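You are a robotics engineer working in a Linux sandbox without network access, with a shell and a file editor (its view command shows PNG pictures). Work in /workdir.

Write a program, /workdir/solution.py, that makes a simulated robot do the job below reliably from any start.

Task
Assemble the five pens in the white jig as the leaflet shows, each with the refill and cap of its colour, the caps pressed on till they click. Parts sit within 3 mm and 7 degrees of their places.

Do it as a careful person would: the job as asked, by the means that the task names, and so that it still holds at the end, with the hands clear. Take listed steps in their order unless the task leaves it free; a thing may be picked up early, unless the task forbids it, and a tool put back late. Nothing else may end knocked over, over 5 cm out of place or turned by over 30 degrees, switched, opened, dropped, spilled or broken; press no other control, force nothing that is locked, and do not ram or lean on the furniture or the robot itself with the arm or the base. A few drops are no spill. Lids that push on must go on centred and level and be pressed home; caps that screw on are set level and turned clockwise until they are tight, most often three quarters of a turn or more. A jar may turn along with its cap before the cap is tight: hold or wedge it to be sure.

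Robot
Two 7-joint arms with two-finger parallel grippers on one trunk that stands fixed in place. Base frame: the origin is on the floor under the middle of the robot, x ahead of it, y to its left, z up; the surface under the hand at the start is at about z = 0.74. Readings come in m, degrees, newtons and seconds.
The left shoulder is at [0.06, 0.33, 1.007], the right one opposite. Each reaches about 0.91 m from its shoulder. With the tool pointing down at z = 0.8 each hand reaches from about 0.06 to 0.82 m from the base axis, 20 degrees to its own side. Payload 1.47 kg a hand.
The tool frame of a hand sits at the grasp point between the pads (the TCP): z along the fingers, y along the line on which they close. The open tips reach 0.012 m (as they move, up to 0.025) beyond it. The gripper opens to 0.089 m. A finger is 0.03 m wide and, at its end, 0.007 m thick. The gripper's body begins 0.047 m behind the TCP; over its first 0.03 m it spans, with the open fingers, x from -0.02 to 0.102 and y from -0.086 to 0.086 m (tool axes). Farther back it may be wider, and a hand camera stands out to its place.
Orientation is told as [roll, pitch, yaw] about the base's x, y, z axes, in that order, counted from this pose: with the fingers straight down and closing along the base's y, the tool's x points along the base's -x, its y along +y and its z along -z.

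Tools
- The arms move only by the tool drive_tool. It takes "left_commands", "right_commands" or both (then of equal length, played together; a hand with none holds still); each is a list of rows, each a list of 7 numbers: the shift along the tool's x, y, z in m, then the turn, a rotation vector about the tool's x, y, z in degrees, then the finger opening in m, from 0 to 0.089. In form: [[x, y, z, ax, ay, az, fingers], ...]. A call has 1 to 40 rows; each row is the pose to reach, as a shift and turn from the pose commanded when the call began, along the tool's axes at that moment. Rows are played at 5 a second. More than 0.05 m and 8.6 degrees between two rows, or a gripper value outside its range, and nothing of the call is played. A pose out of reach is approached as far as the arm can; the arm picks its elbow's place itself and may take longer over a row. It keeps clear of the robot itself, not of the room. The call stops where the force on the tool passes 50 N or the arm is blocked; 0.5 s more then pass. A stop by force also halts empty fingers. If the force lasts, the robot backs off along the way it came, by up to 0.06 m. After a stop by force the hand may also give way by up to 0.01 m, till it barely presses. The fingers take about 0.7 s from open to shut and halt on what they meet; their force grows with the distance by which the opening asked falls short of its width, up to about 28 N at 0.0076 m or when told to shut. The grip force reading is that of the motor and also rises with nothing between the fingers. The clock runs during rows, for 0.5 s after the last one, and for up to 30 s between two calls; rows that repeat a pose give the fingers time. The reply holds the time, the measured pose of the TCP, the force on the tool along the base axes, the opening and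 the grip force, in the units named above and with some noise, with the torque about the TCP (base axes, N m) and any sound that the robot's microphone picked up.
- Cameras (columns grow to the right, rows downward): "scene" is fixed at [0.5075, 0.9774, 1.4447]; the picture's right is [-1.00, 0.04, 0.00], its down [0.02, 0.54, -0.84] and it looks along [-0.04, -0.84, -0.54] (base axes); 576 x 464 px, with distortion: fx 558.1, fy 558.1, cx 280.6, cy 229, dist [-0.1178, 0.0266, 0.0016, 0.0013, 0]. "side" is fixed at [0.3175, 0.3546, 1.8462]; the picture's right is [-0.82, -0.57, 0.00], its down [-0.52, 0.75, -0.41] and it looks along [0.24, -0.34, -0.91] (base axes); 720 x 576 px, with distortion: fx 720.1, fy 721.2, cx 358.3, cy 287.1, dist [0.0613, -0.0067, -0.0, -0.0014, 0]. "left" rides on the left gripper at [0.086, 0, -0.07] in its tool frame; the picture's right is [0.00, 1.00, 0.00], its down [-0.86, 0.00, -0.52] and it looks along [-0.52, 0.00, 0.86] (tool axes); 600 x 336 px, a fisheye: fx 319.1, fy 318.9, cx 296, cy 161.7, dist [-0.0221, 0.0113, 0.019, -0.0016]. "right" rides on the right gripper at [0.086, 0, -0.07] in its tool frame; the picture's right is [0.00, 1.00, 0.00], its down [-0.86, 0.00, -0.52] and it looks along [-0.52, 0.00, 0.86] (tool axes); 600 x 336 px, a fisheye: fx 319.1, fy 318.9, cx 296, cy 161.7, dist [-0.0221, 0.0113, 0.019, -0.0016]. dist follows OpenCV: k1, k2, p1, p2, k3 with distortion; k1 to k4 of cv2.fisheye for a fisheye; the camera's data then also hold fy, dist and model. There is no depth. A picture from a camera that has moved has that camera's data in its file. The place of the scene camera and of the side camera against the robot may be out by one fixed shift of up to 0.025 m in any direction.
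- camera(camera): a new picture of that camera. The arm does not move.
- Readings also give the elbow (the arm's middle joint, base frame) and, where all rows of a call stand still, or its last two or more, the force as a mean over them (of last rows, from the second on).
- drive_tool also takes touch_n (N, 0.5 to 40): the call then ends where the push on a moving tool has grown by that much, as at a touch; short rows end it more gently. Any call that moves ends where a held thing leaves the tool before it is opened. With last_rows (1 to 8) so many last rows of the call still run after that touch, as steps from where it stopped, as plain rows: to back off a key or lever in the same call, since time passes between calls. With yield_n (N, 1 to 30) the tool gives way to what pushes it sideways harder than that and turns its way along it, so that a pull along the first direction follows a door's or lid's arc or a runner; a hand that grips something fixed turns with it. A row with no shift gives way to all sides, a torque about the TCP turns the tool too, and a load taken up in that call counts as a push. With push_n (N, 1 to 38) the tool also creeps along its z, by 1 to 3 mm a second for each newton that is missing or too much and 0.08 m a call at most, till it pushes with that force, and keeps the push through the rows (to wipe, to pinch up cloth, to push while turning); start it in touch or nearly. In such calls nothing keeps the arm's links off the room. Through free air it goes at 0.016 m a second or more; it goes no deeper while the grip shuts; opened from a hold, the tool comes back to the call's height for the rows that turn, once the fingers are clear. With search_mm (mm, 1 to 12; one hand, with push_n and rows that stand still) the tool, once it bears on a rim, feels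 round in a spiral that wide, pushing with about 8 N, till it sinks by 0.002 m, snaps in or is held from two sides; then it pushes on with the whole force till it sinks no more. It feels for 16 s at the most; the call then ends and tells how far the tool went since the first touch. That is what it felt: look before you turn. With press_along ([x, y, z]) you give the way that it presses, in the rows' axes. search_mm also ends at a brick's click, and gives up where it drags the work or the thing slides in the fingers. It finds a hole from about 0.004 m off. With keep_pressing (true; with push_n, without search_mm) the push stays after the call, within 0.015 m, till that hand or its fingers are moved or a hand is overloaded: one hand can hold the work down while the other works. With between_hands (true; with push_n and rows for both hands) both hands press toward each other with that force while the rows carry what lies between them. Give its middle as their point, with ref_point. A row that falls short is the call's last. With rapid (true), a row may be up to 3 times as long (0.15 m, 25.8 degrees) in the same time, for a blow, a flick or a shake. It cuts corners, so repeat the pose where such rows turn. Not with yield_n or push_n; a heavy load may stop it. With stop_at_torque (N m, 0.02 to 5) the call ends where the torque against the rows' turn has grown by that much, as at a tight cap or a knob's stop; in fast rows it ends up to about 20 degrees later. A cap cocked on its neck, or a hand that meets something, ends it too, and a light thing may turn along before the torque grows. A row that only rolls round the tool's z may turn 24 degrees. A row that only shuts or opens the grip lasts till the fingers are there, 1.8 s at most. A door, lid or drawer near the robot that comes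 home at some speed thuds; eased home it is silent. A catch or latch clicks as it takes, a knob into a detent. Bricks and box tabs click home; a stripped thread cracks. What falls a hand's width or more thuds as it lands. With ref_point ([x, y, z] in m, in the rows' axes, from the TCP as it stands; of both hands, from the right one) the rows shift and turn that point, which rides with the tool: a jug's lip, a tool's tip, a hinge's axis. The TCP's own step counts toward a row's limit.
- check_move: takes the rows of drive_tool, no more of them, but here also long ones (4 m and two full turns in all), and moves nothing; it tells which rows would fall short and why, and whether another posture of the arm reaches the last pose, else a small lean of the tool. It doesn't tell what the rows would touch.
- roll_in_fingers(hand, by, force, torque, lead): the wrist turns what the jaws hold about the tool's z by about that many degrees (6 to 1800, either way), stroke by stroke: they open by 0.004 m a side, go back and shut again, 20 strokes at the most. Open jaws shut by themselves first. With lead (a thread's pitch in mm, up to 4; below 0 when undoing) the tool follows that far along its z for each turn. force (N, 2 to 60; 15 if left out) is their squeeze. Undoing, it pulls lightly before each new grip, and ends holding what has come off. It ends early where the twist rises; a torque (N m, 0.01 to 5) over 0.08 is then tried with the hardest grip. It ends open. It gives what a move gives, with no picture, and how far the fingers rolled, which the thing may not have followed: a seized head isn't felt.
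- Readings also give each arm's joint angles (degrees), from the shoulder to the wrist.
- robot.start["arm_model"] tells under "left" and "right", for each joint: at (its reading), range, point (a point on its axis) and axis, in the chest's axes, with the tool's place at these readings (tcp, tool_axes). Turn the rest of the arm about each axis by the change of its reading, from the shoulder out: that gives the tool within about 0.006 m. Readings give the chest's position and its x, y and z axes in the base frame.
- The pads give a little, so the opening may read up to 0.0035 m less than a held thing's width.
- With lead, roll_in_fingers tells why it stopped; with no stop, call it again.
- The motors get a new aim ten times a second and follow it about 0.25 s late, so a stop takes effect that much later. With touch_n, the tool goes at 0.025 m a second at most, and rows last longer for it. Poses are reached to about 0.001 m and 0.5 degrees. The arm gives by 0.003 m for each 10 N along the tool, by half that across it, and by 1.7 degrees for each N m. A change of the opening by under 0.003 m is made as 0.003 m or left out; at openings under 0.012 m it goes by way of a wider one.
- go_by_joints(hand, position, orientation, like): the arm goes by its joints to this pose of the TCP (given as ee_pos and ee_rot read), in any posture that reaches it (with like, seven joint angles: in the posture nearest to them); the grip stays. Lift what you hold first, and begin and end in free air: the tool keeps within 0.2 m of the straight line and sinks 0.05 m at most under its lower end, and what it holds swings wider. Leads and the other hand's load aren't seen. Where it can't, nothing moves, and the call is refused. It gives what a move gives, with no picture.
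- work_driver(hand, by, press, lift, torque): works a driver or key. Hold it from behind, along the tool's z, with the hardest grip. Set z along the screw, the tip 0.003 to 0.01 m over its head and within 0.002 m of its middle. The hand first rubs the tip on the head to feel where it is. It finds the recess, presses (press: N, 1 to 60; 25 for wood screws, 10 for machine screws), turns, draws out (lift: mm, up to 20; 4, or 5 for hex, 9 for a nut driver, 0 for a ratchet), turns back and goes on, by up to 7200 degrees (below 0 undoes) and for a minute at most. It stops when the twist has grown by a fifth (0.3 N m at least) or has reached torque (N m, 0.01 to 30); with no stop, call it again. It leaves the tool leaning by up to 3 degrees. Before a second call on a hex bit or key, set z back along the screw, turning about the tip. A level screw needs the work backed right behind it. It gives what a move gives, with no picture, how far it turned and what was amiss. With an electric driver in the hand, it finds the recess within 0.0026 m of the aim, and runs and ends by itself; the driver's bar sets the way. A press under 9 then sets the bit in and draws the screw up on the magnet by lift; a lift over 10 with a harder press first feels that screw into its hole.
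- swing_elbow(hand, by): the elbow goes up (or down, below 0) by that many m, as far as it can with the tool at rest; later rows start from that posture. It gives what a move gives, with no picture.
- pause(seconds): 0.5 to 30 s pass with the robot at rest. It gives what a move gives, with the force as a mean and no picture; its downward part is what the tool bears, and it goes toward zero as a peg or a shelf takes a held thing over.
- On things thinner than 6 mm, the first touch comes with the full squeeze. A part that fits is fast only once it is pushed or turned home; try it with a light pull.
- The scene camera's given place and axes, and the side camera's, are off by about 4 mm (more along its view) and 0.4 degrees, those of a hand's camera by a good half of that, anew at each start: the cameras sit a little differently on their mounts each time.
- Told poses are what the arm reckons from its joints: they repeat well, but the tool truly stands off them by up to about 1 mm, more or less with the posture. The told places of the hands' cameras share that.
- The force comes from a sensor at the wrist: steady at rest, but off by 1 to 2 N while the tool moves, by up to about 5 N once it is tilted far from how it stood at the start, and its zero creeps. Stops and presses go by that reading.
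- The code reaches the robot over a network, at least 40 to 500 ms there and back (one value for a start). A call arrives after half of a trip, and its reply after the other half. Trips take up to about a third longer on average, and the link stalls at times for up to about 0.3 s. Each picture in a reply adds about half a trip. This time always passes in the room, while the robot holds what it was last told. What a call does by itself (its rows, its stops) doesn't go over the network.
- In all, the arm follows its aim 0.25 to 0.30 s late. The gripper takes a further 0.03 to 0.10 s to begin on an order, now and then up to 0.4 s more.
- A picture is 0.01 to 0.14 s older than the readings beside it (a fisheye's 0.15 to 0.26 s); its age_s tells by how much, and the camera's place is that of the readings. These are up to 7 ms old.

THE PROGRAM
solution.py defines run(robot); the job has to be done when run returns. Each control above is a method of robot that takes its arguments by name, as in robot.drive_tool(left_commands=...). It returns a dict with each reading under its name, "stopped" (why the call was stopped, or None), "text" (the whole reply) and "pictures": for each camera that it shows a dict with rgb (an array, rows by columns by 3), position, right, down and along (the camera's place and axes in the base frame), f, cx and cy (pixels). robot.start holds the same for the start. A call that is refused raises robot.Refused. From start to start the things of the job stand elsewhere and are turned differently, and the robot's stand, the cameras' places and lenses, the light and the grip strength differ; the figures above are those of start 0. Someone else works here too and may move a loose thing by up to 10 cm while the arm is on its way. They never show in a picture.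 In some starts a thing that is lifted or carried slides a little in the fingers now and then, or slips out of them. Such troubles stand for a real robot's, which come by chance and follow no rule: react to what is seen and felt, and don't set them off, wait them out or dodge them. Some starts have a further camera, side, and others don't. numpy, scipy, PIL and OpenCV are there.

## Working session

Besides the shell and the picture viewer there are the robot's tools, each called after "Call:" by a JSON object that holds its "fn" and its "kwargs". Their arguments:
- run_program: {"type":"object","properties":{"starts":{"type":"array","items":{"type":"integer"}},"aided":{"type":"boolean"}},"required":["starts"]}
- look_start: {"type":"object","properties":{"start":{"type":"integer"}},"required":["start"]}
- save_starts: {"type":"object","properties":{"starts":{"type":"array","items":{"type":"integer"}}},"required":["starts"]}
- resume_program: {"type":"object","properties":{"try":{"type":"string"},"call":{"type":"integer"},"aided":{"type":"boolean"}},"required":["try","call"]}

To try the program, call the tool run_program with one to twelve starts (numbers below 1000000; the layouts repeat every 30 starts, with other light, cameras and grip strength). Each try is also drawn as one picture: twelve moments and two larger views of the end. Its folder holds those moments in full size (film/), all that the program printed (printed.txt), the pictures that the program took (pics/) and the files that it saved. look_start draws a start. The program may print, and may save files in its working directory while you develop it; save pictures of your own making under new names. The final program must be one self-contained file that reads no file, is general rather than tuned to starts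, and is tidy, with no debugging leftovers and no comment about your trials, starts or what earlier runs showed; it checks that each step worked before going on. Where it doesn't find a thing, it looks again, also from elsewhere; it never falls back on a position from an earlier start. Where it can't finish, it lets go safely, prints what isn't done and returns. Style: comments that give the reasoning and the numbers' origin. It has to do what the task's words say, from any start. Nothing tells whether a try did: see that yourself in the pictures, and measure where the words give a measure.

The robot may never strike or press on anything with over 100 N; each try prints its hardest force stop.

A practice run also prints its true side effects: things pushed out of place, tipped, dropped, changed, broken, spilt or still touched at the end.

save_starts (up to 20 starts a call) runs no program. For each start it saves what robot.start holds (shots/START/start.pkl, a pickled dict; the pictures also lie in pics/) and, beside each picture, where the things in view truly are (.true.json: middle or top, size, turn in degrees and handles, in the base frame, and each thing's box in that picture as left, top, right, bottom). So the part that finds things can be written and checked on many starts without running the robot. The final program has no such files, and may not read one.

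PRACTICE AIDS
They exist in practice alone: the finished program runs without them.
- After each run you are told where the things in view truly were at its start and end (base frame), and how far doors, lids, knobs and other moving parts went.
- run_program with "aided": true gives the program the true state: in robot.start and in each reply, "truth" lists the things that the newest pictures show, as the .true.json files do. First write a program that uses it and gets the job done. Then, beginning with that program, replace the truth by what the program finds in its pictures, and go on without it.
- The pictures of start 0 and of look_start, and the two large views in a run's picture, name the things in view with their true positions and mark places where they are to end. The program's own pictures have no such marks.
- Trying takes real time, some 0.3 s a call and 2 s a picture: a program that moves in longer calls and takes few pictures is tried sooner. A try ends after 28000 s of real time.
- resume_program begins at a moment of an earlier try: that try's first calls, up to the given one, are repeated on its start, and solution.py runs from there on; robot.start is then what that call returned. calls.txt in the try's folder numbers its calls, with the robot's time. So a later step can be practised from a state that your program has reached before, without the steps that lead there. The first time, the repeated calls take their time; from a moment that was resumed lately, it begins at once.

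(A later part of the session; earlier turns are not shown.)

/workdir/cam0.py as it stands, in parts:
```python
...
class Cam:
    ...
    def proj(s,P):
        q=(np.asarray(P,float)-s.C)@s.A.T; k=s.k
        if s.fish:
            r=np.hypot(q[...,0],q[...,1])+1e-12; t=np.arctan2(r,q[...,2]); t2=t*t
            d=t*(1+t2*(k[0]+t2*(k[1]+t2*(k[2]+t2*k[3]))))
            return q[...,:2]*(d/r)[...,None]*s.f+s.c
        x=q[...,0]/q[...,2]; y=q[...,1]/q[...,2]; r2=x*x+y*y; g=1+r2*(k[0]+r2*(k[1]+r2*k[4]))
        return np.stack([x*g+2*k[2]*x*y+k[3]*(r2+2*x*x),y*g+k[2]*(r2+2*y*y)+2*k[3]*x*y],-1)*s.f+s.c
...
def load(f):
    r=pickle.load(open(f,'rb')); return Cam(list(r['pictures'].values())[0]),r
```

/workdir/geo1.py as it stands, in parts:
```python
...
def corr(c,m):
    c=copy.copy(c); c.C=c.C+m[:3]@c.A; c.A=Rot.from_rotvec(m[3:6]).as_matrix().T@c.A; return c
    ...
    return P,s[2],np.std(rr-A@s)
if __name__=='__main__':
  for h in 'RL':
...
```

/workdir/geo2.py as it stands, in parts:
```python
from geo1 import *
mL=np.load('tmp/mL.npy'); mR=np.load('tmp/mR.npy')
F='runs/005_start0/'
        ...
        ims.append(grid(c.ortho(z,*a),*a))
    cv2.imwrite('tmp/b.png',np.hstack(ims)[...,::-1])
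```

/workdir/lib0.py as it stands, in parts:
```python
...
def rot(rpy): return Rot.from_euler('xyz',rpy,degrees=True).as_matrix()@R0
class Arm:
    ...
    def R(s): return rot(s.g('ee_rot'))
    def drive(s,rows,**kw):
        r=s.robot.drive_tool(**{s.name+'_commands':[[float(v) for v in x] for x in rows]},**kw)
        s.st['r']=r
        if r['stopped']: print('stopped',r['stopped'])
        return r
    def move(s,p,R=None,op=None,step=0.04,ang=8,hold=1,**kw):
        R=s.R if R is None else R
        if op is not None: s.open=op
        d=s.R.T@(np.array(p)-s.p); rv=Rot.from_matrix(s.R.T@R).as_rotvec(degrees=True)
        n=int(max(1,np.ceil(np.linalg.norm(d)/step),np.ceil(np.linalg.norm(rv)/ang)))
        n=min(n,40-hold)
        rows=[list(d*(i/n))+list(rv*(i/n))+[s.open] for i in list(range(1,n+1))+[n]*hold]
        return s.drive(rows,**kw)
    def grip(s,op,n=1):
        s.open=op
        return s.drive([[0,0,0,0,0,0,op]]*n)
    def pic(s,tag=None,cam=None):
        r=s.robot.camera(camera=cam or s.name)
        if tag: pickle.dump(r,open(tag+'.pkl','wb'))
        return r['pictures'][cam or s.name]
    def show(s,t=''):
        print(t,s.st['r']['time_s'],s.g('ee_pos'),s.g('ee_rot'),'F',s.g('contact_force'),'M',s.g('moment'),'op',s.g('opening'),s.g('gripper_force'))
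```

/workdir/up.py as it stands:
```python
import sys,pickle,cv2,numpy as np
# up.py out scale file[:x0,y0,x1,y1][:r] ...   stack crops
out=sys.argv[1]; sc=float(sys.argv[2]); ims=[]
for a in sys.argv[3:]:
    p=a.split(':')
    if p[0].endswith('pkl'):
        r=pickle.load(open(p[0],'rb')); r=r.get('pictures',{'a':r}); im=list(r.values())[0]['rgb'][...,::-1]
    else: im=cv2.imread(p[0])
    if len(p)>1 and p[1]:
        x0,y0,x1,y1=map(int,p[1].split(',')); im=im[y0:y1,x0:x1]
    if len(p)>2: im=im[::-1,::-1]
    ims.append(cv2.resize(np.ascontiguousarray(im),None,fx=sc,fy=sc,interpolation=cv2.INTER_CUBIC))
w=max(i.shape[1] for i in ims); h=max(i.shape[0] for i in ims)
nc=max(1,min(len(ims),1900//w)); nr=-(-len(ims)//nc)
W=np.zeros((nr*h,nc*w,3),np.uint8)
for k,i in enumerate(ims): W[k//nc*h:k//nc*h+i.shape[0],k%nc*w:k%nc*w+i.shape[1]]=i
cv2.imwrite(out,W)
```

Call:
{"fn": "resume_program", "kwargs": {"try": "007_start0", "call": 198, "aided": true}}

```text
start 0: the program ran to its end; ended at 473 s after 113 calls; force stops 0; side effects: none; picture: runs/008_start0/film.png
truly, at the start (base frame, m): pen barrel middle [0.666, 0.277, 0.789], turned -78.0 degrees; pen refill middle [0.599, 0.208, 0.795], turned -78.0 degrees; centre ring middle [0.508, -0.201, 0.768], turned -92.0 degrees; pen barrel middle [0.549, 0.251, 0.789], turned -78.0 degrees; pen refill middle [0.717, 0.234, 0.795], turned -78.0 degrees; centre ring middle [0.548, -0.202, 0.768], turned -92.0 degrees; pen barrel middle [0.705, 0.286, 0.789], turned -78.0 degrees; pen refill middle [0.638, 0.217, 0.795], turned -78.0 degrees; centre ring middle [0.588, -0.203, 0.768], turned -92.0 degrees; pen barrel middle [0.588, 0.26, 0.789], turned -78.0 degrees; pen refill middle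 [0.56, 0.199, 0.795], turned -78.0 degrees; centre ring middle [0.628, -0.205, 0.768], turned -92.0 degrees; pen barrel middle [0.627, 0.269, 0.789], turned -78.0 degrees; pen refill middle [0.678, 0.226, 0.795], turned -78.0 degrees; centre ring middle [0.668, -0.206, 0.768], turned -92.0 degrees; pen cap middle [0.588, -0.255, 0.784], turned -92.0 degrees
truly, at the end (base frame, m): pen barrel middle [0.638, 0.059, 0.789], turned -77.0 degrees; pen refill middle [0.638, 0.058, 0.813], turned -86.0 degrees; centre ring middle [0.639, -0.06, 0.82], turned -89.0 degrees; pen barrel middle [0.638, 0.019, 0.789], turned -47.0 degrees; pen refill middle [0.638, 0.018, 0.813], turned -45.0 degrees; centre ring middle [0.639, -0.019, 0.82], turned -90.0 degrees; pen barrel middle [0.638, -0.02, 0.789], turned -61.0 degrees; pen refill middle [0.639, -0.019, 0.813], turned -78.0 degrees; centre ring middle [0.588, -0.203, 0.768], turned -92.0 degrees; pen barrel middle [0.638, -0.06, 0.789], turned -44.0 degrees; pen refill middle [0.639, -0.059, 0.813], turned -59.0 degrees; centre ring middle [0.628, -0.204, 0.768], turned -92.0 degrees; pen barrel middle [0.627, 0.269, 0.789], turned -78.0 degrees; pen refill middle [0.678, 0.226, 0.795], turned -78.0 degrees; centre ring middle [0.668, -0.206, 0.768], turned -92.0 degrees; pen cap middle [0.639, 0.04, 0.876], turned -89.0 degrees
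 by as much as was asked; the commanded pose now lies on the row's line, as far along as the tool got
cap down 418.6 [0.6373, -0.0578, 0.8903] [-0.1, -0.1, -0.2] F [0.3, 0.0, 0.7] M [-0.02, 0.02, 0.0] op 0.0145 28.0
{'time_s': 418.6}
push 420.2 [0.6376, -0.0577, 0.8903] [0.0, -0.2, -0.2] F [-0.1, -0.3, 3.2] M [-0.02, 0.08, 0.0] op 0.0145 28.2
{'time_s': 420.2}
push 421.5 [0.6374, -0.0575, 0.8902] [0.0, -0.3, -0.2] F [-0.4, -0.5, 5.3] M [-0.06, 0.09, -0.01] op 0.0145 28.0
{'time_s': 421.5}
push 422.9 [0.6387, -0.0575, 0.8897] [-0.1, -0.4, -0.2] F [-0.7, -0.8, 7.7] M [-0.13, 0.08, -0.01] op 0.0145 28.2
{'time_s': 422.9}
push 424.3 [0.6389, -0.0573, 0.8896] [0.0, -0.6, -0.2] F [-0.4, -0.9, 9.9] M [-0.16, 0.09, -0.01] op 0.0145 28.0
{'time_s': 424.3}
push 425.6 [0.6394, -0.0579, 0.8896] [0.1, -0.7, -0.2] F [0.2, -0.6, 10.6] M [-0.12, 0.1, -0.01] op 0.0145 27.8
{'time_s': 425.6}
push 426.9 [0.6408, -0.0573, 0.8891] [0.0, -0.9, -0.2] F [0.2, -0.7, 12.5] M [-0.21, 0.04, -0.01] op 0.0145 27.9
{'time_s': 426.9}
back 428.5 [0.6395, -0.0579, 0.8892] [0.0, -0.6, -0.2] F [0.9, -0.4, 7.1] M [-0.11, 0.07, 0.0] op 0.0145 27.5
cap held 442.0 [0.5856, -0.2545, 0.8116] [-0.1, 0.0, -1.9] F [0.7, 0.2, 0.0] M [-0.03, 0.1, -0.01] op 0.0145 27.7
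hover 454.3 [0.6371, 0.0581, 0.9245] [0.0, 0.0, 0.0] F [0.5, 0.0, 0.0] M [0.0, 0.08, -0.01] op 0.0145 28.0
stopped stopped in row 6 (right hand): the force on the tool changed by as much as was asked; the commanded pose now lies on the row's line, as far along as the tool got
cap down 456.5 [0.6374, 0.0585, 0.9193] [0.0, 0.0, 0.0] F [0.4, 0.0, 1.1] M [0.01, 0.06, 0.01] op 0.0145 28.2
{'time_s': 456.5}
push 458.1 [0.6376, 0.0586, 0.919] [0.1, -0.1, 0.0] F [0.5, -0.1, 3.1] M [0.02, 0.06, 0.01] op 0.0145 27.8
{'time_s': 458.1}
push 459.4 [0.6379, 0.0591, 0.9187] [0.2, -0.2, 0.0] F [0.2, -0.2, 5.4] M [0.03, 0.05, 0.0] op 0.0145 27.8
{'time_s': 459.4}
push 460.7 [0.6381, 0.059, 0.9185] [0.4, -0.2, 0.0] F [0.3, -0.1, 7.6] M [0.06, 0.08, 0.0] op 0.0145 28.2
{'time_s': 460.7}
push 462.1 [0.6379, 0.059, 0.9184] [0.4, -0.3, 0.0] F [0.5, 0.0, 8.5] M [0.08, 0.09, 0.0] op 0.0145 27.9
{'time_s': 462.1}
push 463.4 [0.6378, 0.059, 0.9183] [0.6, -0.4, 0.0] F [0.4, 0.4, 10.7] M [0.06, 0.07, 0.0] op 0.0145 28.2
{'time_s': 463.4}
push 464.7 [0.638, 0.0594, 0.9177] [0.6, -0.5, -0.1] F [0.4, -0.2, 12.6] M [0.09, 0.1, 0.01] op 0.0145 28.1
{'time_s': 464.7}
back 466.3 [0.6379, 0.0591, 0.9181] [0.4, -0.3, 0.0] F [0.4, 0.4, 7.4] M [0.06, 0.07, 0.0] op 0.0145 28.3
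```

```bash
cd /workdir; F=runs/008_start0; grep -v "^{'time_s': [0-9.]*}" $F/printed.txt | head -32; C=200,60,400,336; python3 up.py tmp/a.png 2.3 $F/c10.pkl:$C $F/c20.pkl:$C $F/c30.pkl:$C $F/c40.pkl:$C $F/c50.pkl:$C $F/c60.pkl:$C $F/c61.pkl:$C $F/c6-1.pkl:$C $F/c32.pkl:$C $F/c42.pkl:$C $F/c52.pkl:$C $F/c62.pkl:$C
```

```text
cap held 330.2 [0.5059, -0.2525, 0.8121] [0.0, -0.2, -1.8] F [0.3, 0.2, 0.2] M [-0.03, 0.04, -0.01] op 0.0145 27.0
hover 339.7 [0.6369, -0.0195, 0.9244] [-0.2, 0.1, -0.2] F [0.4, -0.1, 0.0] M [0.01, 0.06, 0.01] op 0.0145 27.3
stopped stopped in row 23 (right hand): the force on the tool changed by as much as was asked; the commanded pose now lies on the row's line, as far along as the tool got
cap down 345.3 [0.6372, -0.0198, 0.8832] [-0.2, -0.4, 0.3] F [0.3, 0.2, 0.7] M [-0.01, 0.05, 0.0] op 0.0145 27.9
push 346.9 [0.6377, -0.0197, 0.8831] [-0.1, -0.5, 0.3] F [0.2, -0.3, 2.8] M [0.01, 0.05, 0.0] op 0.0145 28.1
push 348.3 [0.6381, -0.0195, 0.8832] [0.0, -0.6, 0.3] F [0.2, 0.1, 4.9] M [-0.01, 0.08, 0.0] op 0.0145 27.6
push 349.6 [0.6385, -0.0194, 0.8831] [0.1, -0.5, 0.3] F [-0.3, -0.2, 7.5] M [-0.01, 0.06, 0.0] op 0.0145 27.8
push 350.9 [0.639, -0.0196, 0.8827] [0.2, -0.6, 0.3] F [-0.9, -0.5, 9.6] M [-0.02, 0.09, 0.0] op 0.0145 27.4
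push 352.2 [0.6395, -0.0195, 0.8826] [0.2, -0.8, 0.2] F [-0.3, -0.6, 11.5] M [-0.04, 0.08, 0.0] op 0.0145 27.7
push 353.6 [0.64, -0.0193, 0.8825] [0.3, -0.9, 0.2] F [0.1, -0.7, 12.7] M [-0.06, 0.05, 0.0] op 0.0145 28.4
back 355.2 [0.639, -0.0194, 0.8828] [0.2, -0.7, 0.2] F [0.8, -0.2, 7.3] M [0.01, -0.02, 0.0] op 0.0145 28.2
cap held 368.6 [0.6253, -0.2558, 0.8122] [0.0, -0.1, -2.4] F [0.7, -0.6, 0.4] M [-0.03, 0.04, 0.0] op 0.0145 28.3
hover 378.1 [0.6385, 0.0195, 0.9253] [0.0, 0.0, 0.1] F [0.2, 0.0, 0.2] M [0.01, 0.03, 0.0] op 0.0145 27.7
stopped stopped in row 6 (right hand): the force on the tool changed by as much as was asked; the commanded pose now lies on the row's line, as far along as the tool got
cap down 380.3 [0.6387, 0.0198, 0.9183] [0.0, 0.0, 0.1] F [0.4, -0.2, 1.3] M [0.01, 0.06, -0.01] op 0.0145 28.4
push 381.9 [0.6383, 0.0198, 0.9181] [0.0, -0.1, 0.2] F [0.3, -0.4, 3.0] M [0.0, 0.06, 0.0] op 0.0145 28.0
push 383.2 [0.639, 0.0198, 0.9179] [0.0, -0.2, 0.1] F [0.3, -0.4, 5.1] M [-0.02, 0.06, -0.01] op 0.0145 27.9
push 384.6 [0.6391, 0.0201, 0.9178] [0.1, -0.4, 0.1] F [0.3, -0.5, 6.9] M [-0.06, 0.05, 0.0] op 0.0145 28.1
push 385.9 [0.6398, 0.0206, 0.9174] [0.1, -0.5, 0.1] F [0.4, -0.7, 9.2] M [-0.06, 0.06, 0.0] op 0.0145 27.8
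push 387.2 [0.6396, 0.0203, 0.9174] [0.2, -0.6, 0.1] F [0.2, -0.6, 9.8] M [-0.07, 0.04, 0.0] op 0.0145 27.5
push 388.5 [0.6405, 0.0206, 0.9171] [0.2, -0.8, 0.1] F [0.1, -0.5, 13.0] M [-0.1, 0.04, 0.0] op 0.0145 27.9
back 390.1 [0.6393, 0.0201, 0.9174] [0.1, -0.4, 0.1] F [0.2, -0.6, 7.1] M [-0.01, 0.05, 0.0] op 0.0145 27.6
cap held 404.2 [0.6648, -0.2563, 0.8119] [0.4, 0.3, -2.0] F [0.3, 0.0, 0.3] M [0.0, 0.05, 0.0] op 0.0145 28.0
hover 413.7 [0.6374, -0.0583, 0.9248] [0.0, 0.4, 0.4] F [0.2, 0.1, 0.1] M [-0.02, 0.03, 0.0] op 0.0145 28.6
stopped stopped in row 20 (right hand): the force on the tool changed by as much as was asked; the commanded pose now lies on the row's line, as far along as the tool got
cap down 418.6 [0.6373, -0.0578, 0.8903] [-0.1, -0.1, -0.2] F [0.3, 0.0, 0.7] M [-0.02, 0.02, 0.0] op 0.0145 28.0
push 420.2 [0.6376, -0.0577, 0.8903] [0.0, -0.2, -0.2] F [-0.1, -0.3, 3.2] M [-0.02, 0.08, 0.0] op 0.0145 28.2
push 421.5 [0.6374, -0.0575, 0.8902] [0.0, -0.3, -0.2] F [-0.4, -0.5, 5.3] M [-0.06, 0.09, -0.01] op 0.0145 28.0
push 422.9 [0.6387, -0.0575, 0.8897] [-0.1, -0.4, -0.2] F [-0.7, -0.8, 7.7] M [-0.13, 0.08, -0.01] op 0.0145 28.2
push 424.3 [0.6389, -0.0573, 0.8896] [0.0, -0.6, -0.2] F [-0.4, -0.9, 9.9] M [-0.16, 0.09, -0.01] op 0.0145 28.0
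push 425.6 [0.6394, -0.0579, 0.8896] [0.1, -0.7, -0.2] F [0.2, -0.6, 10.6] M [-0.12, 0.1, -0.01] op 0.0145 27.8
push 426.9 [0.6408, -0.0573, 0.8891] [0.0, -0.9, -0.2] F [0.2, -0.7, 12.5] M [-0.21, 0.04, -0.01] op 0.0145 27.9
```

View /workdir/tmp/a.png

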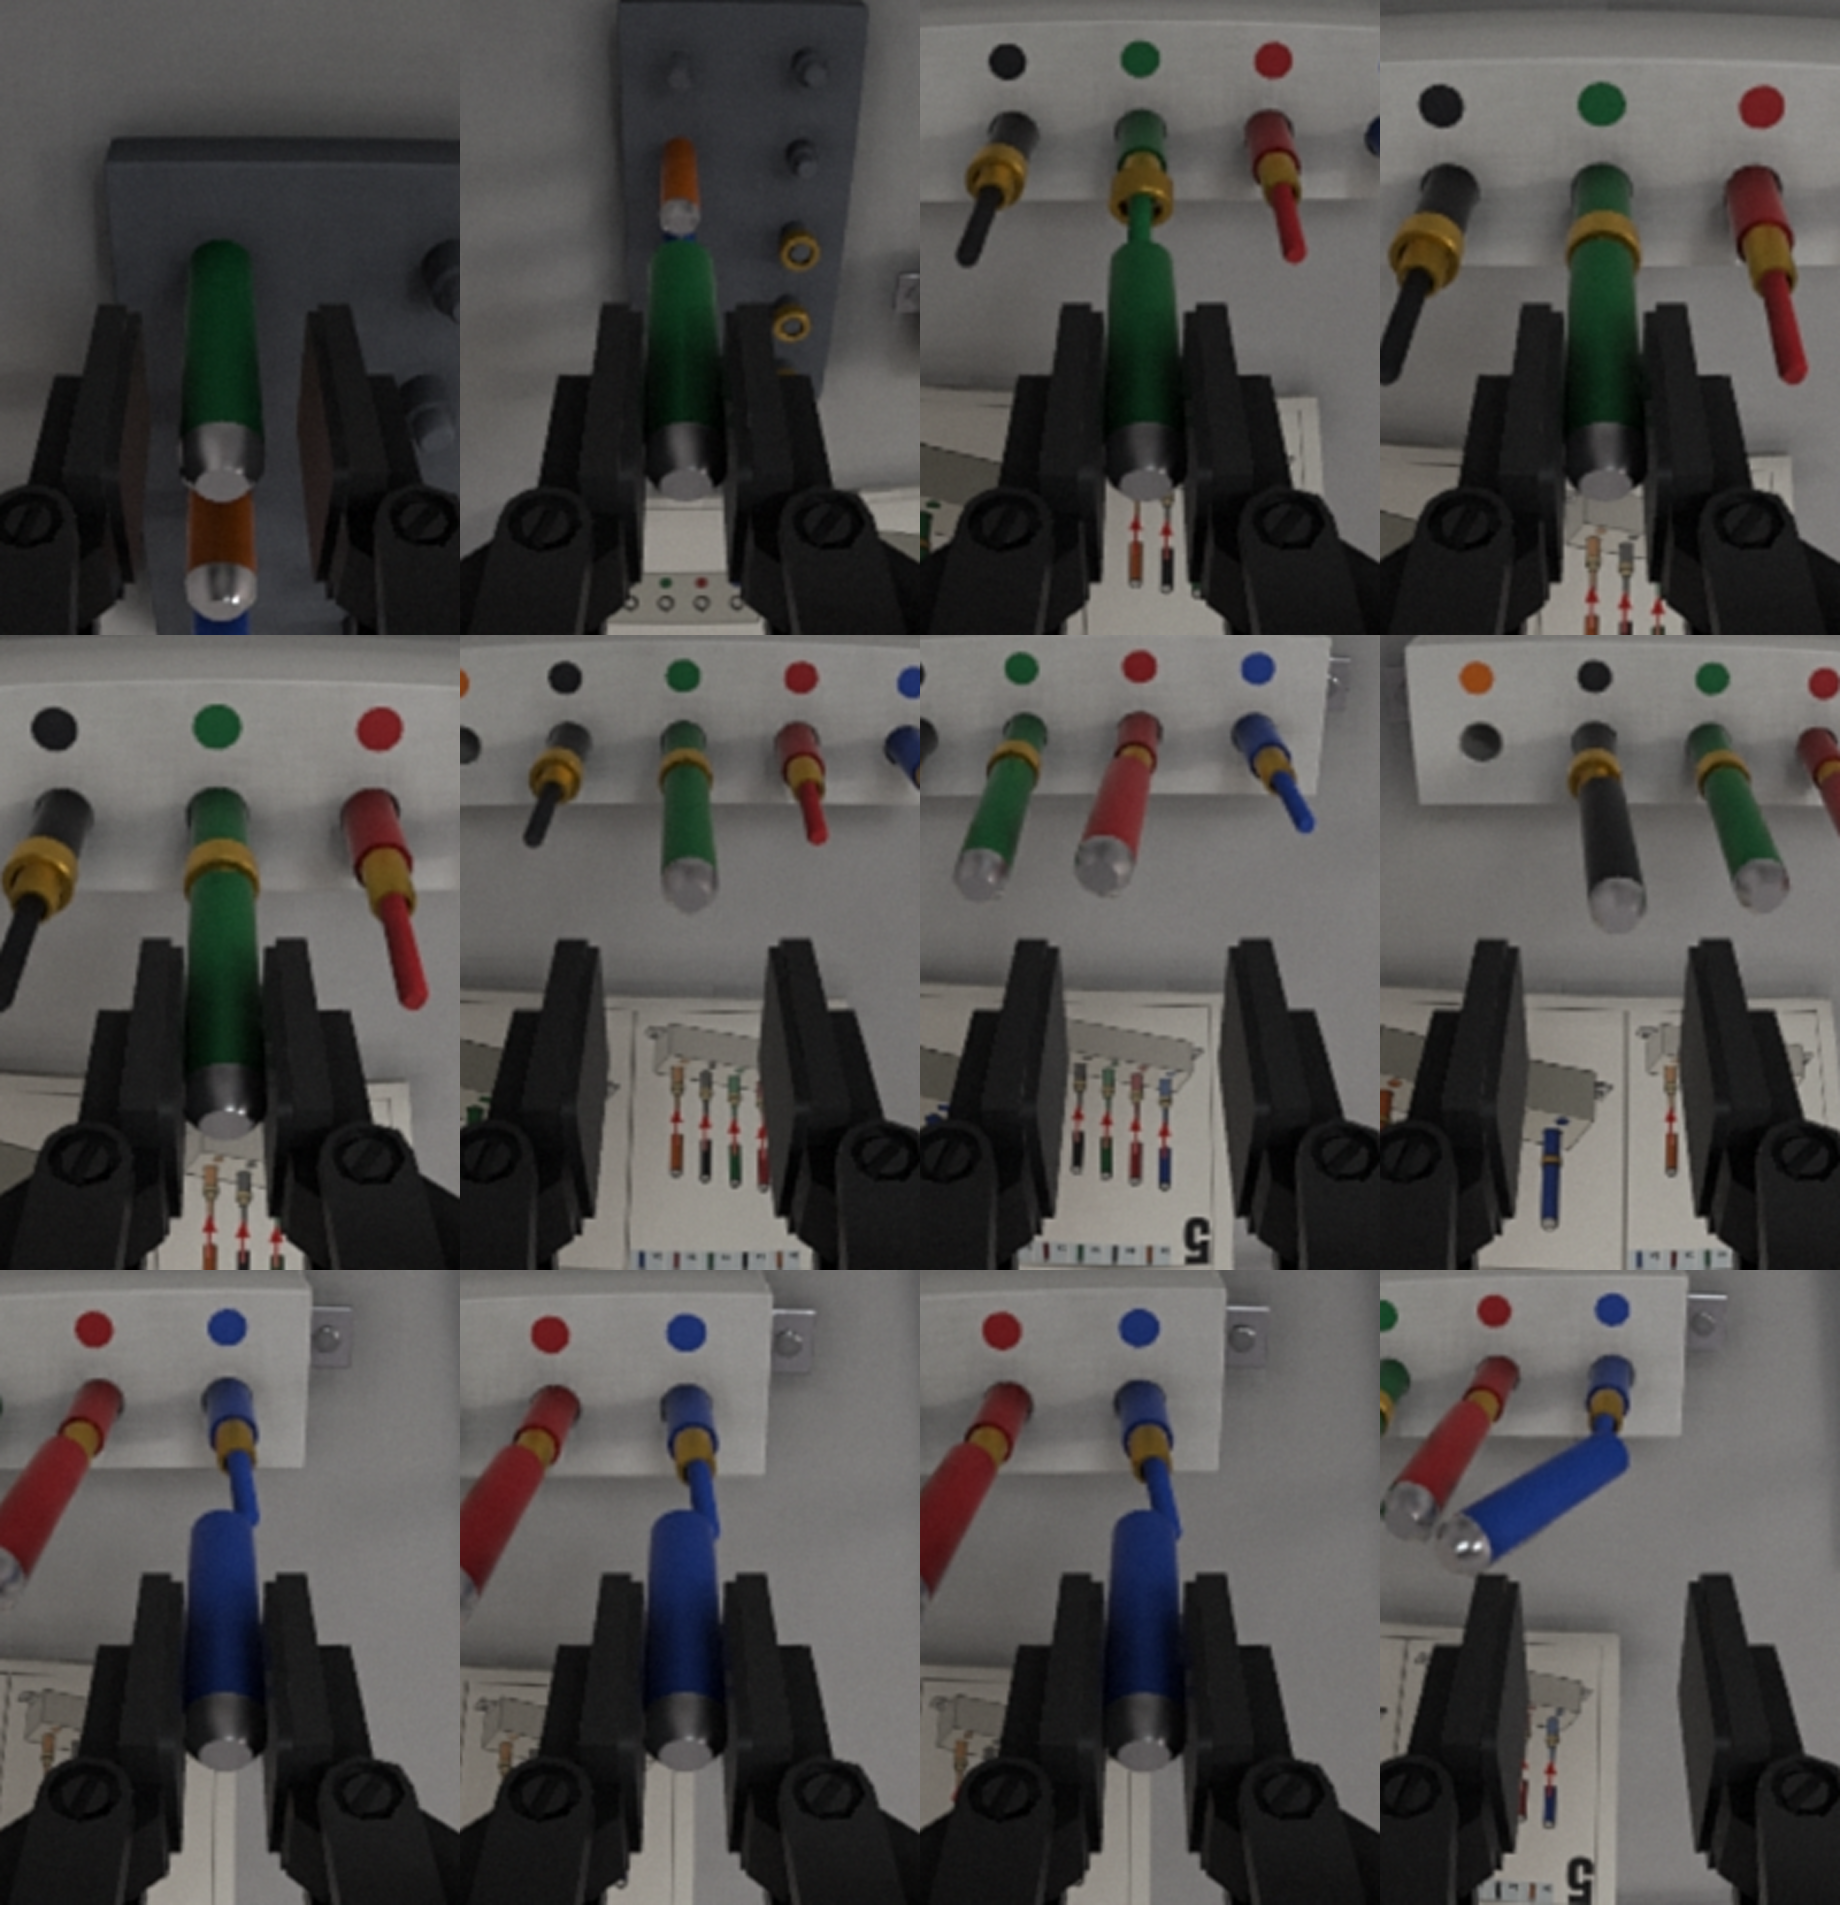

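```bash
cd /workdir; tail -3 runs/006_start0/calls.txt; head -3 runs/007_start0/calls.txt; tail -3 runs/007_start0/calls.txt; wc -l runs/00[678]*/calls.txt; grep -n "34[0-9]\.[0-9] s" runs/008_start0/calls.txt; head -5 runs/008_start0/calls.txt;  sed -n 195,202p runs/008_start0/calls.txt; grep -n "pictures" -c runs/008_start0/printed.txt; cat runs/007_start0/printed.txt | head -3
```

```text
113 191.8 s camera
114 194.3 s drive_tool
115 197.2 s drive_tool
1 2.1 s drive_tool
2 5.4 s drive_tool
3 7.3 s drive_tool
196 314.1 s drive_tool
197 314.3 s camera
198 317.0 s drive_tool
  115 runs/006_start0/calls.txt
  198 runs/007_start0/calls.txt
  311 runs/008_start0/calls.txt
  624 total
214:214 345.3 s drive_tool
215:215 345.5 s camera
216:216 346.9 s drive_tool
217:217 348.3 s drive_tool
218:218 349.6 s drive_tool
1 2.1 s drive_tool
2 5.4 s drive_tool
3 7.3 s drive_tool
4 8.8 s drive_tool
5 10.2 s drive_tool
195 315.0 s drive_tool
196 317.4 s drive_tool
197 317.5 s camera
198 320.9 s drive_tool
199 322.5 s drive_tool
200 324.2 s drive_tool
201 324.4 s camera
202 326.0 s drive_tool
0
ring held 207.3 [0.5072, -0.2004, 0.7897] [0.0, 0.0, -2.5] F [0.0, 0.3, 0.2] M [-0.03, 0.01, -0.01] op 0.0168 27.8
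hover 216.4 [0.6376, -0.06, 0.8682] [0.1, -0.2, 0.1] F [0.1, 0.1, 0.2] M [-0.02, 0.01, 0.0] op 0.0168 28.3
stopped stopped in row 16 (right hand): the force on the tool changed by as much as was asked; the commanded pose now lies on the row's line, as far along as the tool got
```

```bash
cd /workdir; cat lib0.py > solution.py; cat >> solution.py <<'EOF'
def run(robot):
    st={'r':robot.start}
    L=Arm(robot,'left',st); R=Arm(robot,'right',st)
    def extra(r): print({a:b for a,b in r.items() if not a.startswith(('left','right','chest','text','truth','pictures','stopped','time'))})
    R.open=0; R.show('begin'); R.pic('p0')
    for f in (10,14,18,22,26,30):
        r=R.drive([[0,0,0,0,0,0,0]]*8,push_n=f); R.show('push %d'%f); extra(r)
    R.pic('p1')
    r=R.drive([[0,0,-0.001*i,0,0,0,0] for i in range(1,4)]); R.show('pull'); extra(r)
    r=R.drive([[0,0,-0.001*i,0,0,0,0] for i in range(1,4)]); R.show('pull'); extra(r)
    r=R.drive([[0,0,-0.001*i,0,0,0,0] for i in range(1,4)]); R.show('pull'); extra(r)
    R.pic('p2')
    r=R.grip(0.028); extra(r)
    R.move(R.p+[0,0,0.05]); R.pic('p3')
EOF
```

```text
(no output)
```

Call:
{"fn": "resume_program", "kwargs": {"try": "008_start0", "call": 214, "aided": true}}

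```text
start 0: the program ran to its end; ended at 368 s after 15 calls; force stops 0; side effects: none; picture: runs/009_start0/film.png
truly, at the start (base frame, m): pen barrel middle [0.666, 0.277, 0.789], turned -78.0 degrees; pen refill middle [0.599, 0.208, 0.795], turned -78.0 degrees; centre ring middle [0.508, -0.201, 0.768], turned -92.0 degrees; pen barrel middle [0.549, 0.251, 0.789], turned -78.0 degrees; pen refill middle [0.717, 0.234, 0.795], turned -78.0 degrees; centre ring middle [0.548, -0.202, 0.768], turned -92.0 degrees; pen barrel middle [0.705, 0.286, 0.789], turned -78.0 degrees; pen refill middle [0.638, 0.217, 0.795], turned -78.0 degrees; centre ring middle [0.588, -0.203, 0.768], turned -92.0 degrees; pen barrel middle [0.588, 0.26, 0.789], turned -78.0 degrees; pen refill middle [0.56, 0.199, 0.795], turned -78.0 degrees; centre ring middle [0.628, -0.205, 0.768], turned -92.0 degrees; pen barrel middle [0.627, 0.269, 0.789], turned -78.0 degrees; pen refill middle [0.678, 0.226, 0.795], turned -78.0 degrees; centre ring middle [0.668, -0.206, 0.768], turned -92.0 degrees; pen cap middle [0.588, -0.255, 0.784], turned -92.0 degrees
truly, at the end (base frame, m): pen barrel middle [0.638, 0.061, 0.789], turned -77.0 degrees; pen refill middle [0.638, 0.062, 0.813], turned -86.0 degrees; centre ring middle [0.638, -0.06, 0.82], turned -89.0 degrees; pen barrel middle [0.638, 0.019, 0.789], turned -48.0 degrees; pen refill middle [0.638, 0.018, 0.813], turned -43.0 degrees; centre ring middle [0.639, -0.02, 0.82], turned -90.0 degrees; pen barrel middle [0.638, -0.02, 0.789], turned -60.0 degrees; centre ring middle [0.588, -0.203, 0.768], turned -92.0 degrees; pen barrel middle [0.638, -0.06, 0.789], turned -45.0 degrees; pen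 refill middle [0.638, -0.06, 0.813], turned -59.0 degrees; centre ring middle [0.628, -0.205, 0.768], turned -92.0 degrees; pen barrel middle [0.627, 0.269, 0.789], turned -78.0 degrees; pen refill middle [0.678, 0.226, 0.795], turned -78.0 degrees; centre ring middle [0.668, -0.206, 0.768], turned -92.0 degrees; pen cap middle [0.588, -0.255, 0.784], turned -92.0 degrees; pen cap middle [0.628, -0.257, 0.784], turned -92.0 degrees
begin 345.6 [0.6377, -0.0198, 0.8828] [-0.2, -0.4, 0.3] F [0.3, 0.2, 0.8] M [-0.02, 0.05, 0.0] op 0.0139 27.6
push 10 348.2 [0.6392, -0.0194, 0.8823] [0.1, -0.8, 0.3] F [-0.4, -0.8, 9.5] M [0.01, 0.13, 0.0] op 0.0139 27.6
{}
push 14 350.5 [0.6406, -0.019, 0.8815] [0.2, -1.2, 0.2] F [0.5, -0.7, 13.5] M [-0.05, 0.09, 0.0] op 0.0139 27.6
{}
push 18 352.8 [0.6415, -0.0194, 0.8773] [0.3, -1.2, 0.2] F [-0.2, -1.2, 17.2] M [-0.18, 0.11, 0.01] op 0.0139 27.4
{'heard': 'snap'}
push 22 355.2 [0.6419, -0.0196, 0.8681] [0.3, -1.4, 0.2] F [0.5, -1.3, 18.0] M [-0.15, 0.02, 0.01] op 0.0139 28.4
{}
push 26 357.5 [0.6424, -0.0196, 0.8509] [0.3, -1.3, 0.2] F [0.1, -1.6, 18.4] M [-0.19, 0.08, 0.02] op 0.0139 28.4
{}
push 30 359.8 [0.6432, -0.0196, 0.8479] [0.4, -1.3, 0.2] F [-3.8, -4.2, 28.9] M [-0.27, 0.33, 0.02] op 0.0139 27.4
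{}
pull 361.4 [0.6431, -0.0196, 0.848] [0.4, -1.4, 0.2] F [-1.9, -3.0, 24.6] M [-0.21, 0.19, 0.01] op 0.0139 28.3
{}
pull 362.7 [0.643, -0.0196, 0.848] [0.4, -1.4, 0.2] F [-0.9, -2.7, 22.1] M [-0.17, 0.14, 0.01] op 0.0139 28.1
{}
pull 364.1 [0.6431, -0.0197, 0.8481] [0.4, -1.3, 0.2] F [-0.4, -1.9, 18.5] M [-0.15, 0.08, 0.0] op 0.0139 27.8
{}
{}
```

```bash
cd /workdir; cat lib0.py > solution.py; cat >> solution.py <<'EOF'
def run(robot):
    st={'r':robot.start}
    L=Arm(robot,'left',st); R=Arm(robot,'right',st)
    def go(A,p,Rm,**k): A.move(p,Rm,hold=3,**k)
    def shot(A,tag):
        p=A.pic(); pickle.dump(dict(pictures={A.name:p},r={k:v for k,v in st['r'].items() if k!='pictures'}),open(tag+'.pkl','wb'))
    Y=rot([0,0,-2])
    p=(0.5855,-0.2543)
    go(R,[*p,0.9],Y,op=0.028); go(R,[*p,0.83],Y); go(R,[*p,0.83],Y); R.grip(0); R.show(); go(R,[*p,0.95],Y,step=0.02)
    go(R,[0.52,-0.05,1.02],rot([0,0,0]))
    go(L,[0.5,0.35,1.05],rot([0,0,-30]),op=0.089)
    go(L,[0.55,0.20,1.05],rot([-85,0,0]),op=0.089,ang=5); L.show(); shot(L,'s0')
    go(L,[0.57,0.0,0.975],rot([-88,0,0]),op=0.089,ang=5); L.show(); shot(L,'s1')
    go(L,[0.55,0.20,1.05],rot([-85,0,0]),op=0.089,ang=5)
    go(R,[0.52,-0.05,1.02],rot([0,0,-90])); shot(L,'s2')
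    go(R,[0.52,-0.05,1.02],rot([0,0,-270+90])); 
    go(R,[0.52,-0.05,1.02],rot([0,0,-270])); R.show(); shot(L,'s3')
    go(L,[0.55,0.08,1.03],rot([-88,0,0]),op=0.089,ang=5); L.show(); shot(L,'s4')
    go(L,[0.55,0.30,1.05],rot([-85,0,0]),op=0.089,ang=5)
    go(R,[0.52,-0.05,1.02],rot([0,0,-140])); go(R,[*p,0.95],Y); go(R,[*p,0.86],Y); go(R,[*p,0.86],Y); R.move([*p,0.829],Y,touch_n=3,step=0.003); R.grip(0.028); go(R,[*p,0.95],Y)
EOF
```

```text
(no output)
```

Call:
{"fn": "run_program", "kwargs": {"starts": [0], "aided": true}}

```text
start 0: the program ran to its end; ended at 62 s after 27 calls; force stops 0; side effects: none; picture: runs/010_start0/film.png
truly, at the start (base frame, m): pen barrel middle [0.666, 0.277, 0.789], turned -78.0 degrees; pen refill middle [0.599, 0.208, 0.795], turned -78.0 degrees; centre ring middle [0.508, -0.201, 0.768], turned -92.0 degrees; pen barrel middle [0.549, 0.251, 0.789], turned -78.0 degrees; pen refill middle [0.717, 0.234, 0.795], turned -78.0 degrees; centre ring middle [0.548, -0.202, 0.768], turned -92.0 degrees; pen barrel middle [0.705, 0.286, 0.789], turned -78.0 degrees; pen refill middle [0.638, 0.217, 0.795], turned -78.0 degrees; centre ring middle [0.588, -0.203, 0.768], turned -92.0 degrees; pen barrel middle [0.588, 0.26, 0.789], turned -78.0 degrees; pen refill middle [0.56, 0.199, 0.795], turned -78.0 degrees; centre ring middle [0.628, -0.205, 0.768], turned -92.0 degrees; pen barrel middle [0.627, 0.269, 0.789], turned -78.0 degrees; pen refill middle [0.678, 0.226, 0.795], turned -78.0 degrees; centre ring middle [0.668, -0.206, 0.768], turned -92.0 degrees; pen cap middle [0.588, -0.255, 0.784], turned -92.0 degrees
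truly, at the end (base frame, m): pen barrel middle [0.666, 0.277, 0.789], turned -78.0 degrees; pen refill middle [0.599, 0.208, 0.795], turned -78.0 degrees; centre ring middle [0.508, -0.201, 0.768], turned -92.0 degrees; pen barrel middle [0.549, 0.251, 0.789], turned -78.0 degrees; pen refill middle [0.717, 0.234, 0.795], turned -78.0 degrees; centre ring middle [0.548, -0.202, 0.768], turned -92.0 degrees; pen barrel middle [0.705, 0.286, 0.789], turned -78.0 degrees; pen refill middle [0.638, 0.217, 0.795], turned -78.0 degrees; centre ring middle [0.588, -0.203, 0.768], turned -92.0 degrees; pen barrel middle [0.588, 0.26, 0.789], turned -78.0 degrees; pen refill middle [0.56, 0.199, 0.795], turned -78.0 degrees; centre ring middle [0.628, -0.205, 0.768], turned -92.0 degrees; pen barrel middle [0.627, 0.269, 0.789], turned -78.0 degrees; pen refill middle [0.678, 0.226, 0.795], turned -78.0 degrees; centre ring middle [0.668, -0.206, 0.768], turned -92.0 degrees; pen cap middle [0.588, -0.255, 0.784], turned -92.0 degrees
 7.2 [0.5858, -0.2548, 0.8296] [0.0, 0.2, -2.0] F [0.2, 0.1, 0.1] M [0.01, 0.02, 0.0] op 0.0139 27.8
 20.5 [0.5497, 0.2002, 1.0495] [-85.0, 0.0, -0.3] F [0.5, 0.7, 0.5] M [0.05, -0.02, -0.06] op 0.0887 0.1
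 23.3 [0.5707, -0.0001, 0.9746] [-87.7, -0.1, 0.2] F [0.5, 0.5, 0.3] M [0.03, -0.02, -0.05] op 0.0887 0.1
 37.6 [0.5207, -0.0505, 1.0192] [-0.3, -0.2, 89.8] F [0.1, 0.1, -0.1] M [0.0, 0.01, 0.0] op 0.0139 28.1
 40.0 [0.5503, 0.0797, 1.0309] [-88.3, 0.1, 0.1] F [0.8, 0.3, 0.5] M [0.06, -0.02, -0.12] op 0.0887 0.0
```

```bash
cd /workdir; F=$(ls -d runs/* | tail -1); python3 up.py tmp/a.png 1.5 $F/s?.pkl
```

```text
(no output)
```

View /workdir/tmp/a.png

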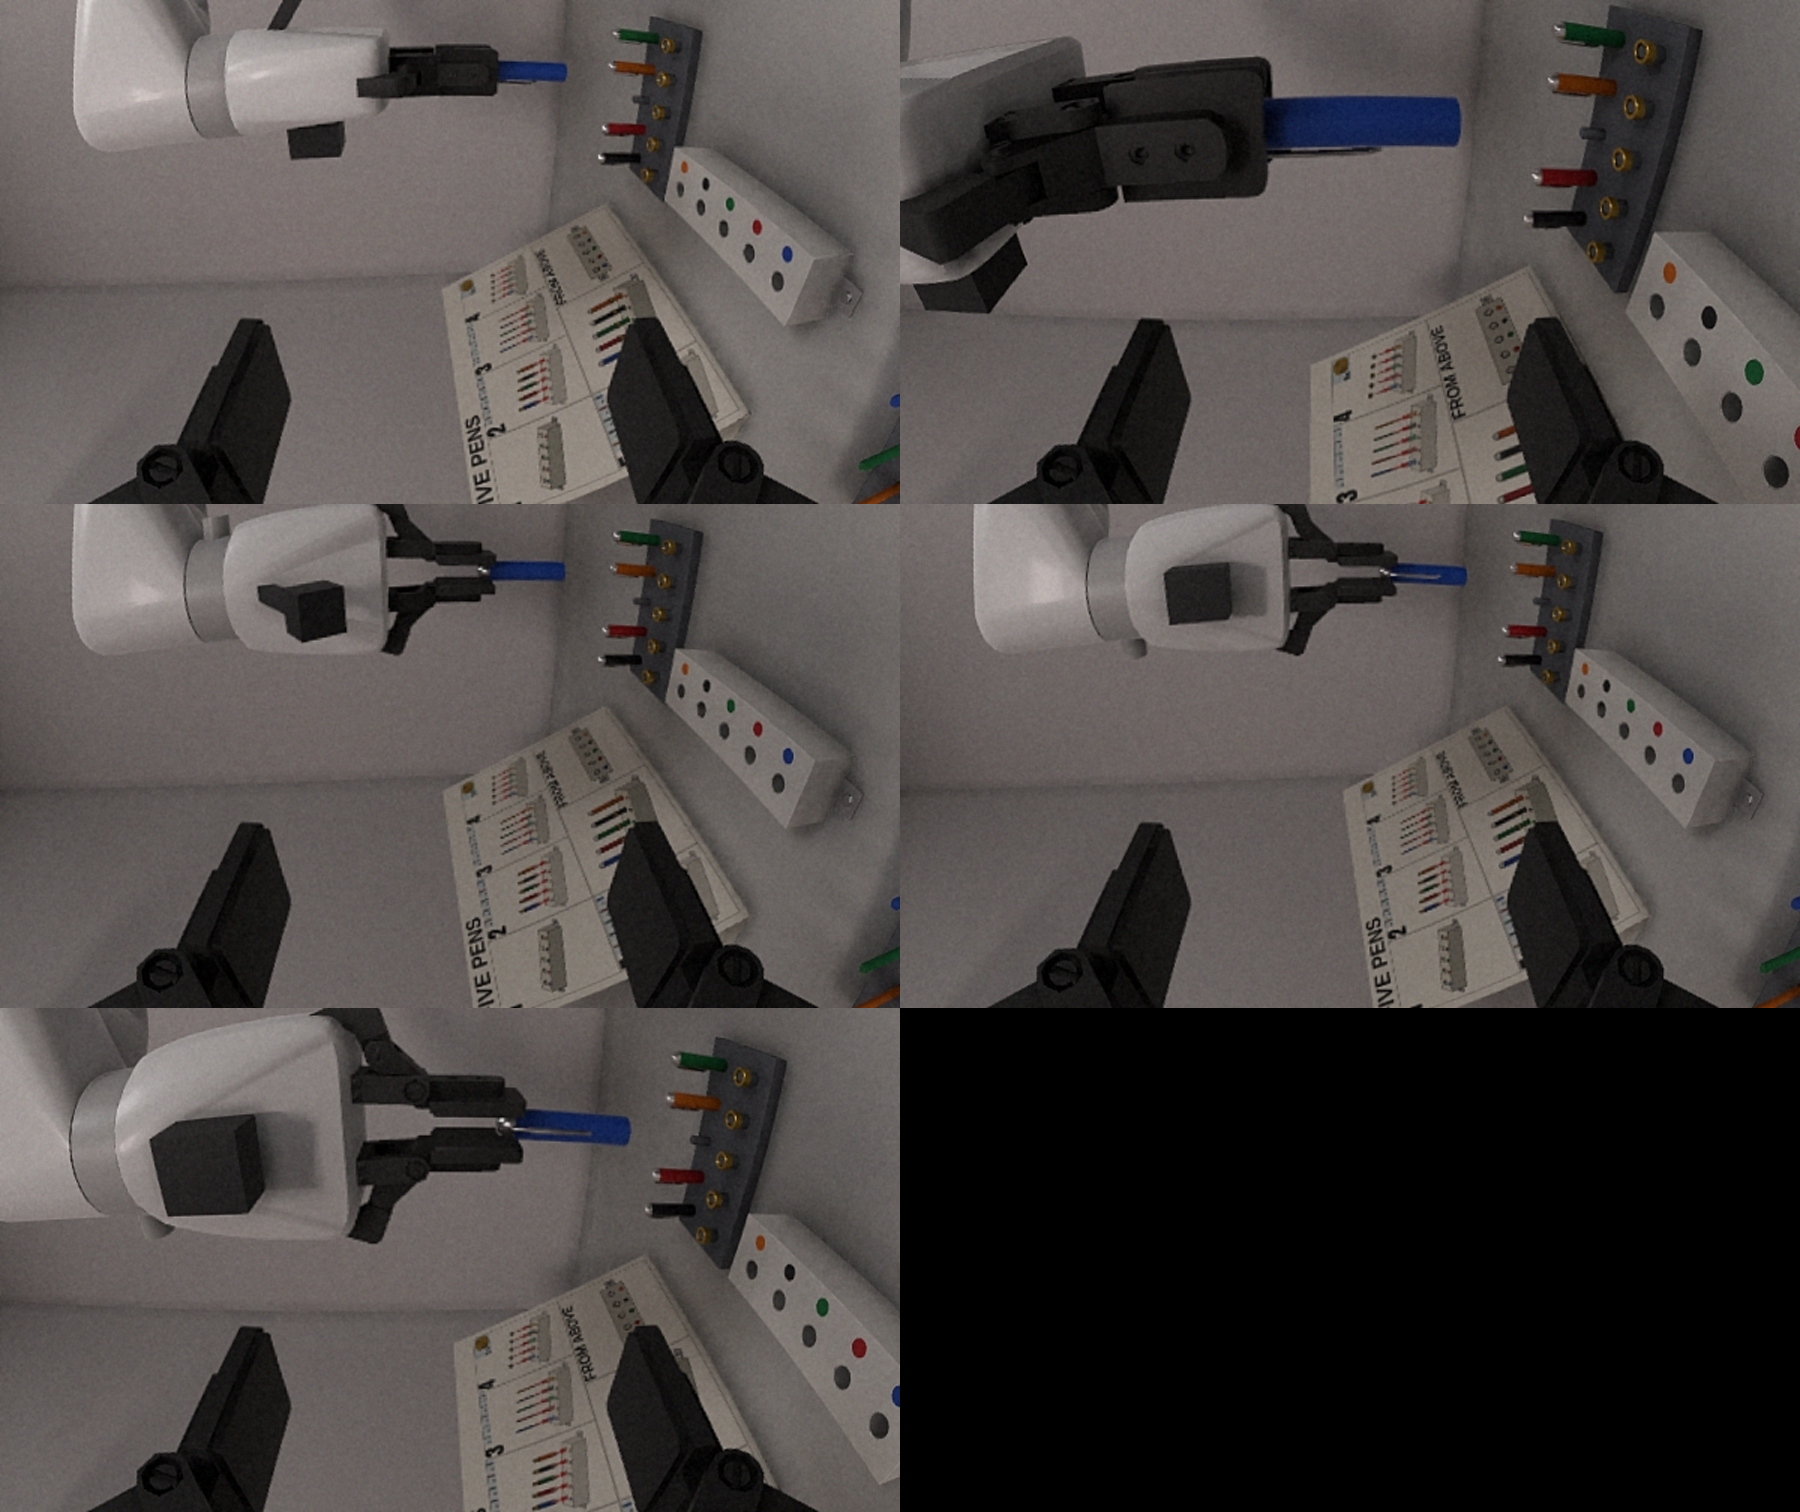

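```bash
cd /workdir; cat > geo3.py <<'EOF'
from geo1 import *
from lib0 import rot
mL=np.load('tmp/mL.npy'); mR=np.load('tmp/mR.npy')
def plane(c,p,R,ax,u0,u1,z0,z1,res,step=0.01):
    U,Z=np.meshgrid(np.arange(u0,u1,res),np.arange(z0,z1,res))
    P=p+U[...,None]*R[:,ax]+Z[...,None]*R[:,2]
    uv=c.proj(P).astype(np.float32); o=cv2.remap(c.rgb,uv[...,0],uv[...,1],cv2.INTER_CUBIC)
    o=np.clip((o/255.)**0.7*330,0,255).astype(np.uint8)
    for z in np.arange(np.ceil(z0/step)*step,z1,step):
        r=int(round((z-z0)/res)); cv2.line(o,(0,r),(10,r),(255,255,0)); o[r,::8]=(255,255,0); cv2.putText(o,'%.0f'%(z*1000),(12,r+4),0,0.35,(255,255,0))
    for y in np.arange(np.ceil(u0/step)*step,u1,step):
        r=int(round((y-u0)/res)); cv2.line(o,(r,0),(r,12),(255,255,0)); cv2.putText(o,'%.0f'%(y*1000),(r-10,24),0,0.35,(255,255,0))
    return o
if __name__=='__main__':
    F='runs/010_start0/'
    ims=[]
    for f,ax in (('s0',0),('s4',1)):
        c,r=load(F+f+'.pkl'); c=corr(c,mL); r=r['r']
        ims.append(plane(c,np.array(r['right_ee_pos']),rot(r['right_ee_rot']),ax,-0.09,0.11,-0.16,0.08,0.00025))
    cv2.imwrite('tmp/a.png',np.hstack(ims)[...,::-1])
    ims=[]
    c,r=load(F+'s1.pkl'); c=corr(c,mL); r=r['r']
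    ims.append(plane(c,np.array(r['right_ee_pos']),rot(r['right_ee_rot']),0,-0.02,0.02,0.0,0.11,0.000125,0.005))
    c,r=load(F+'s4.pkl'); c=corr(c,mL); r=r['r']
    ims.append(plane(c,np.array(r['right_ee_pos']),rot(r['right_ee_rot']),1,-0.02,0.02,0.0,0.11,0.000125,0.005))
    F='runs/004_start0/'
    for f,z in (('b5',1.05),('b6',1.05),('r5',1.07),('r6',1.07)):
        c,r=load(F+f+'.pkl'); c=corr(c,mR)
        ims.append(plane(c,np.array([0.5,0.1,z]),rot([0,0,0]),0,-0.015,0.015,0.0,0.11,0.000125,0.005))
    cv2.imwrite('tmp/b.png',np.hstack(ims)[...,::-1])
EOF
python3 geo3.py
```

```text
(no output)
```

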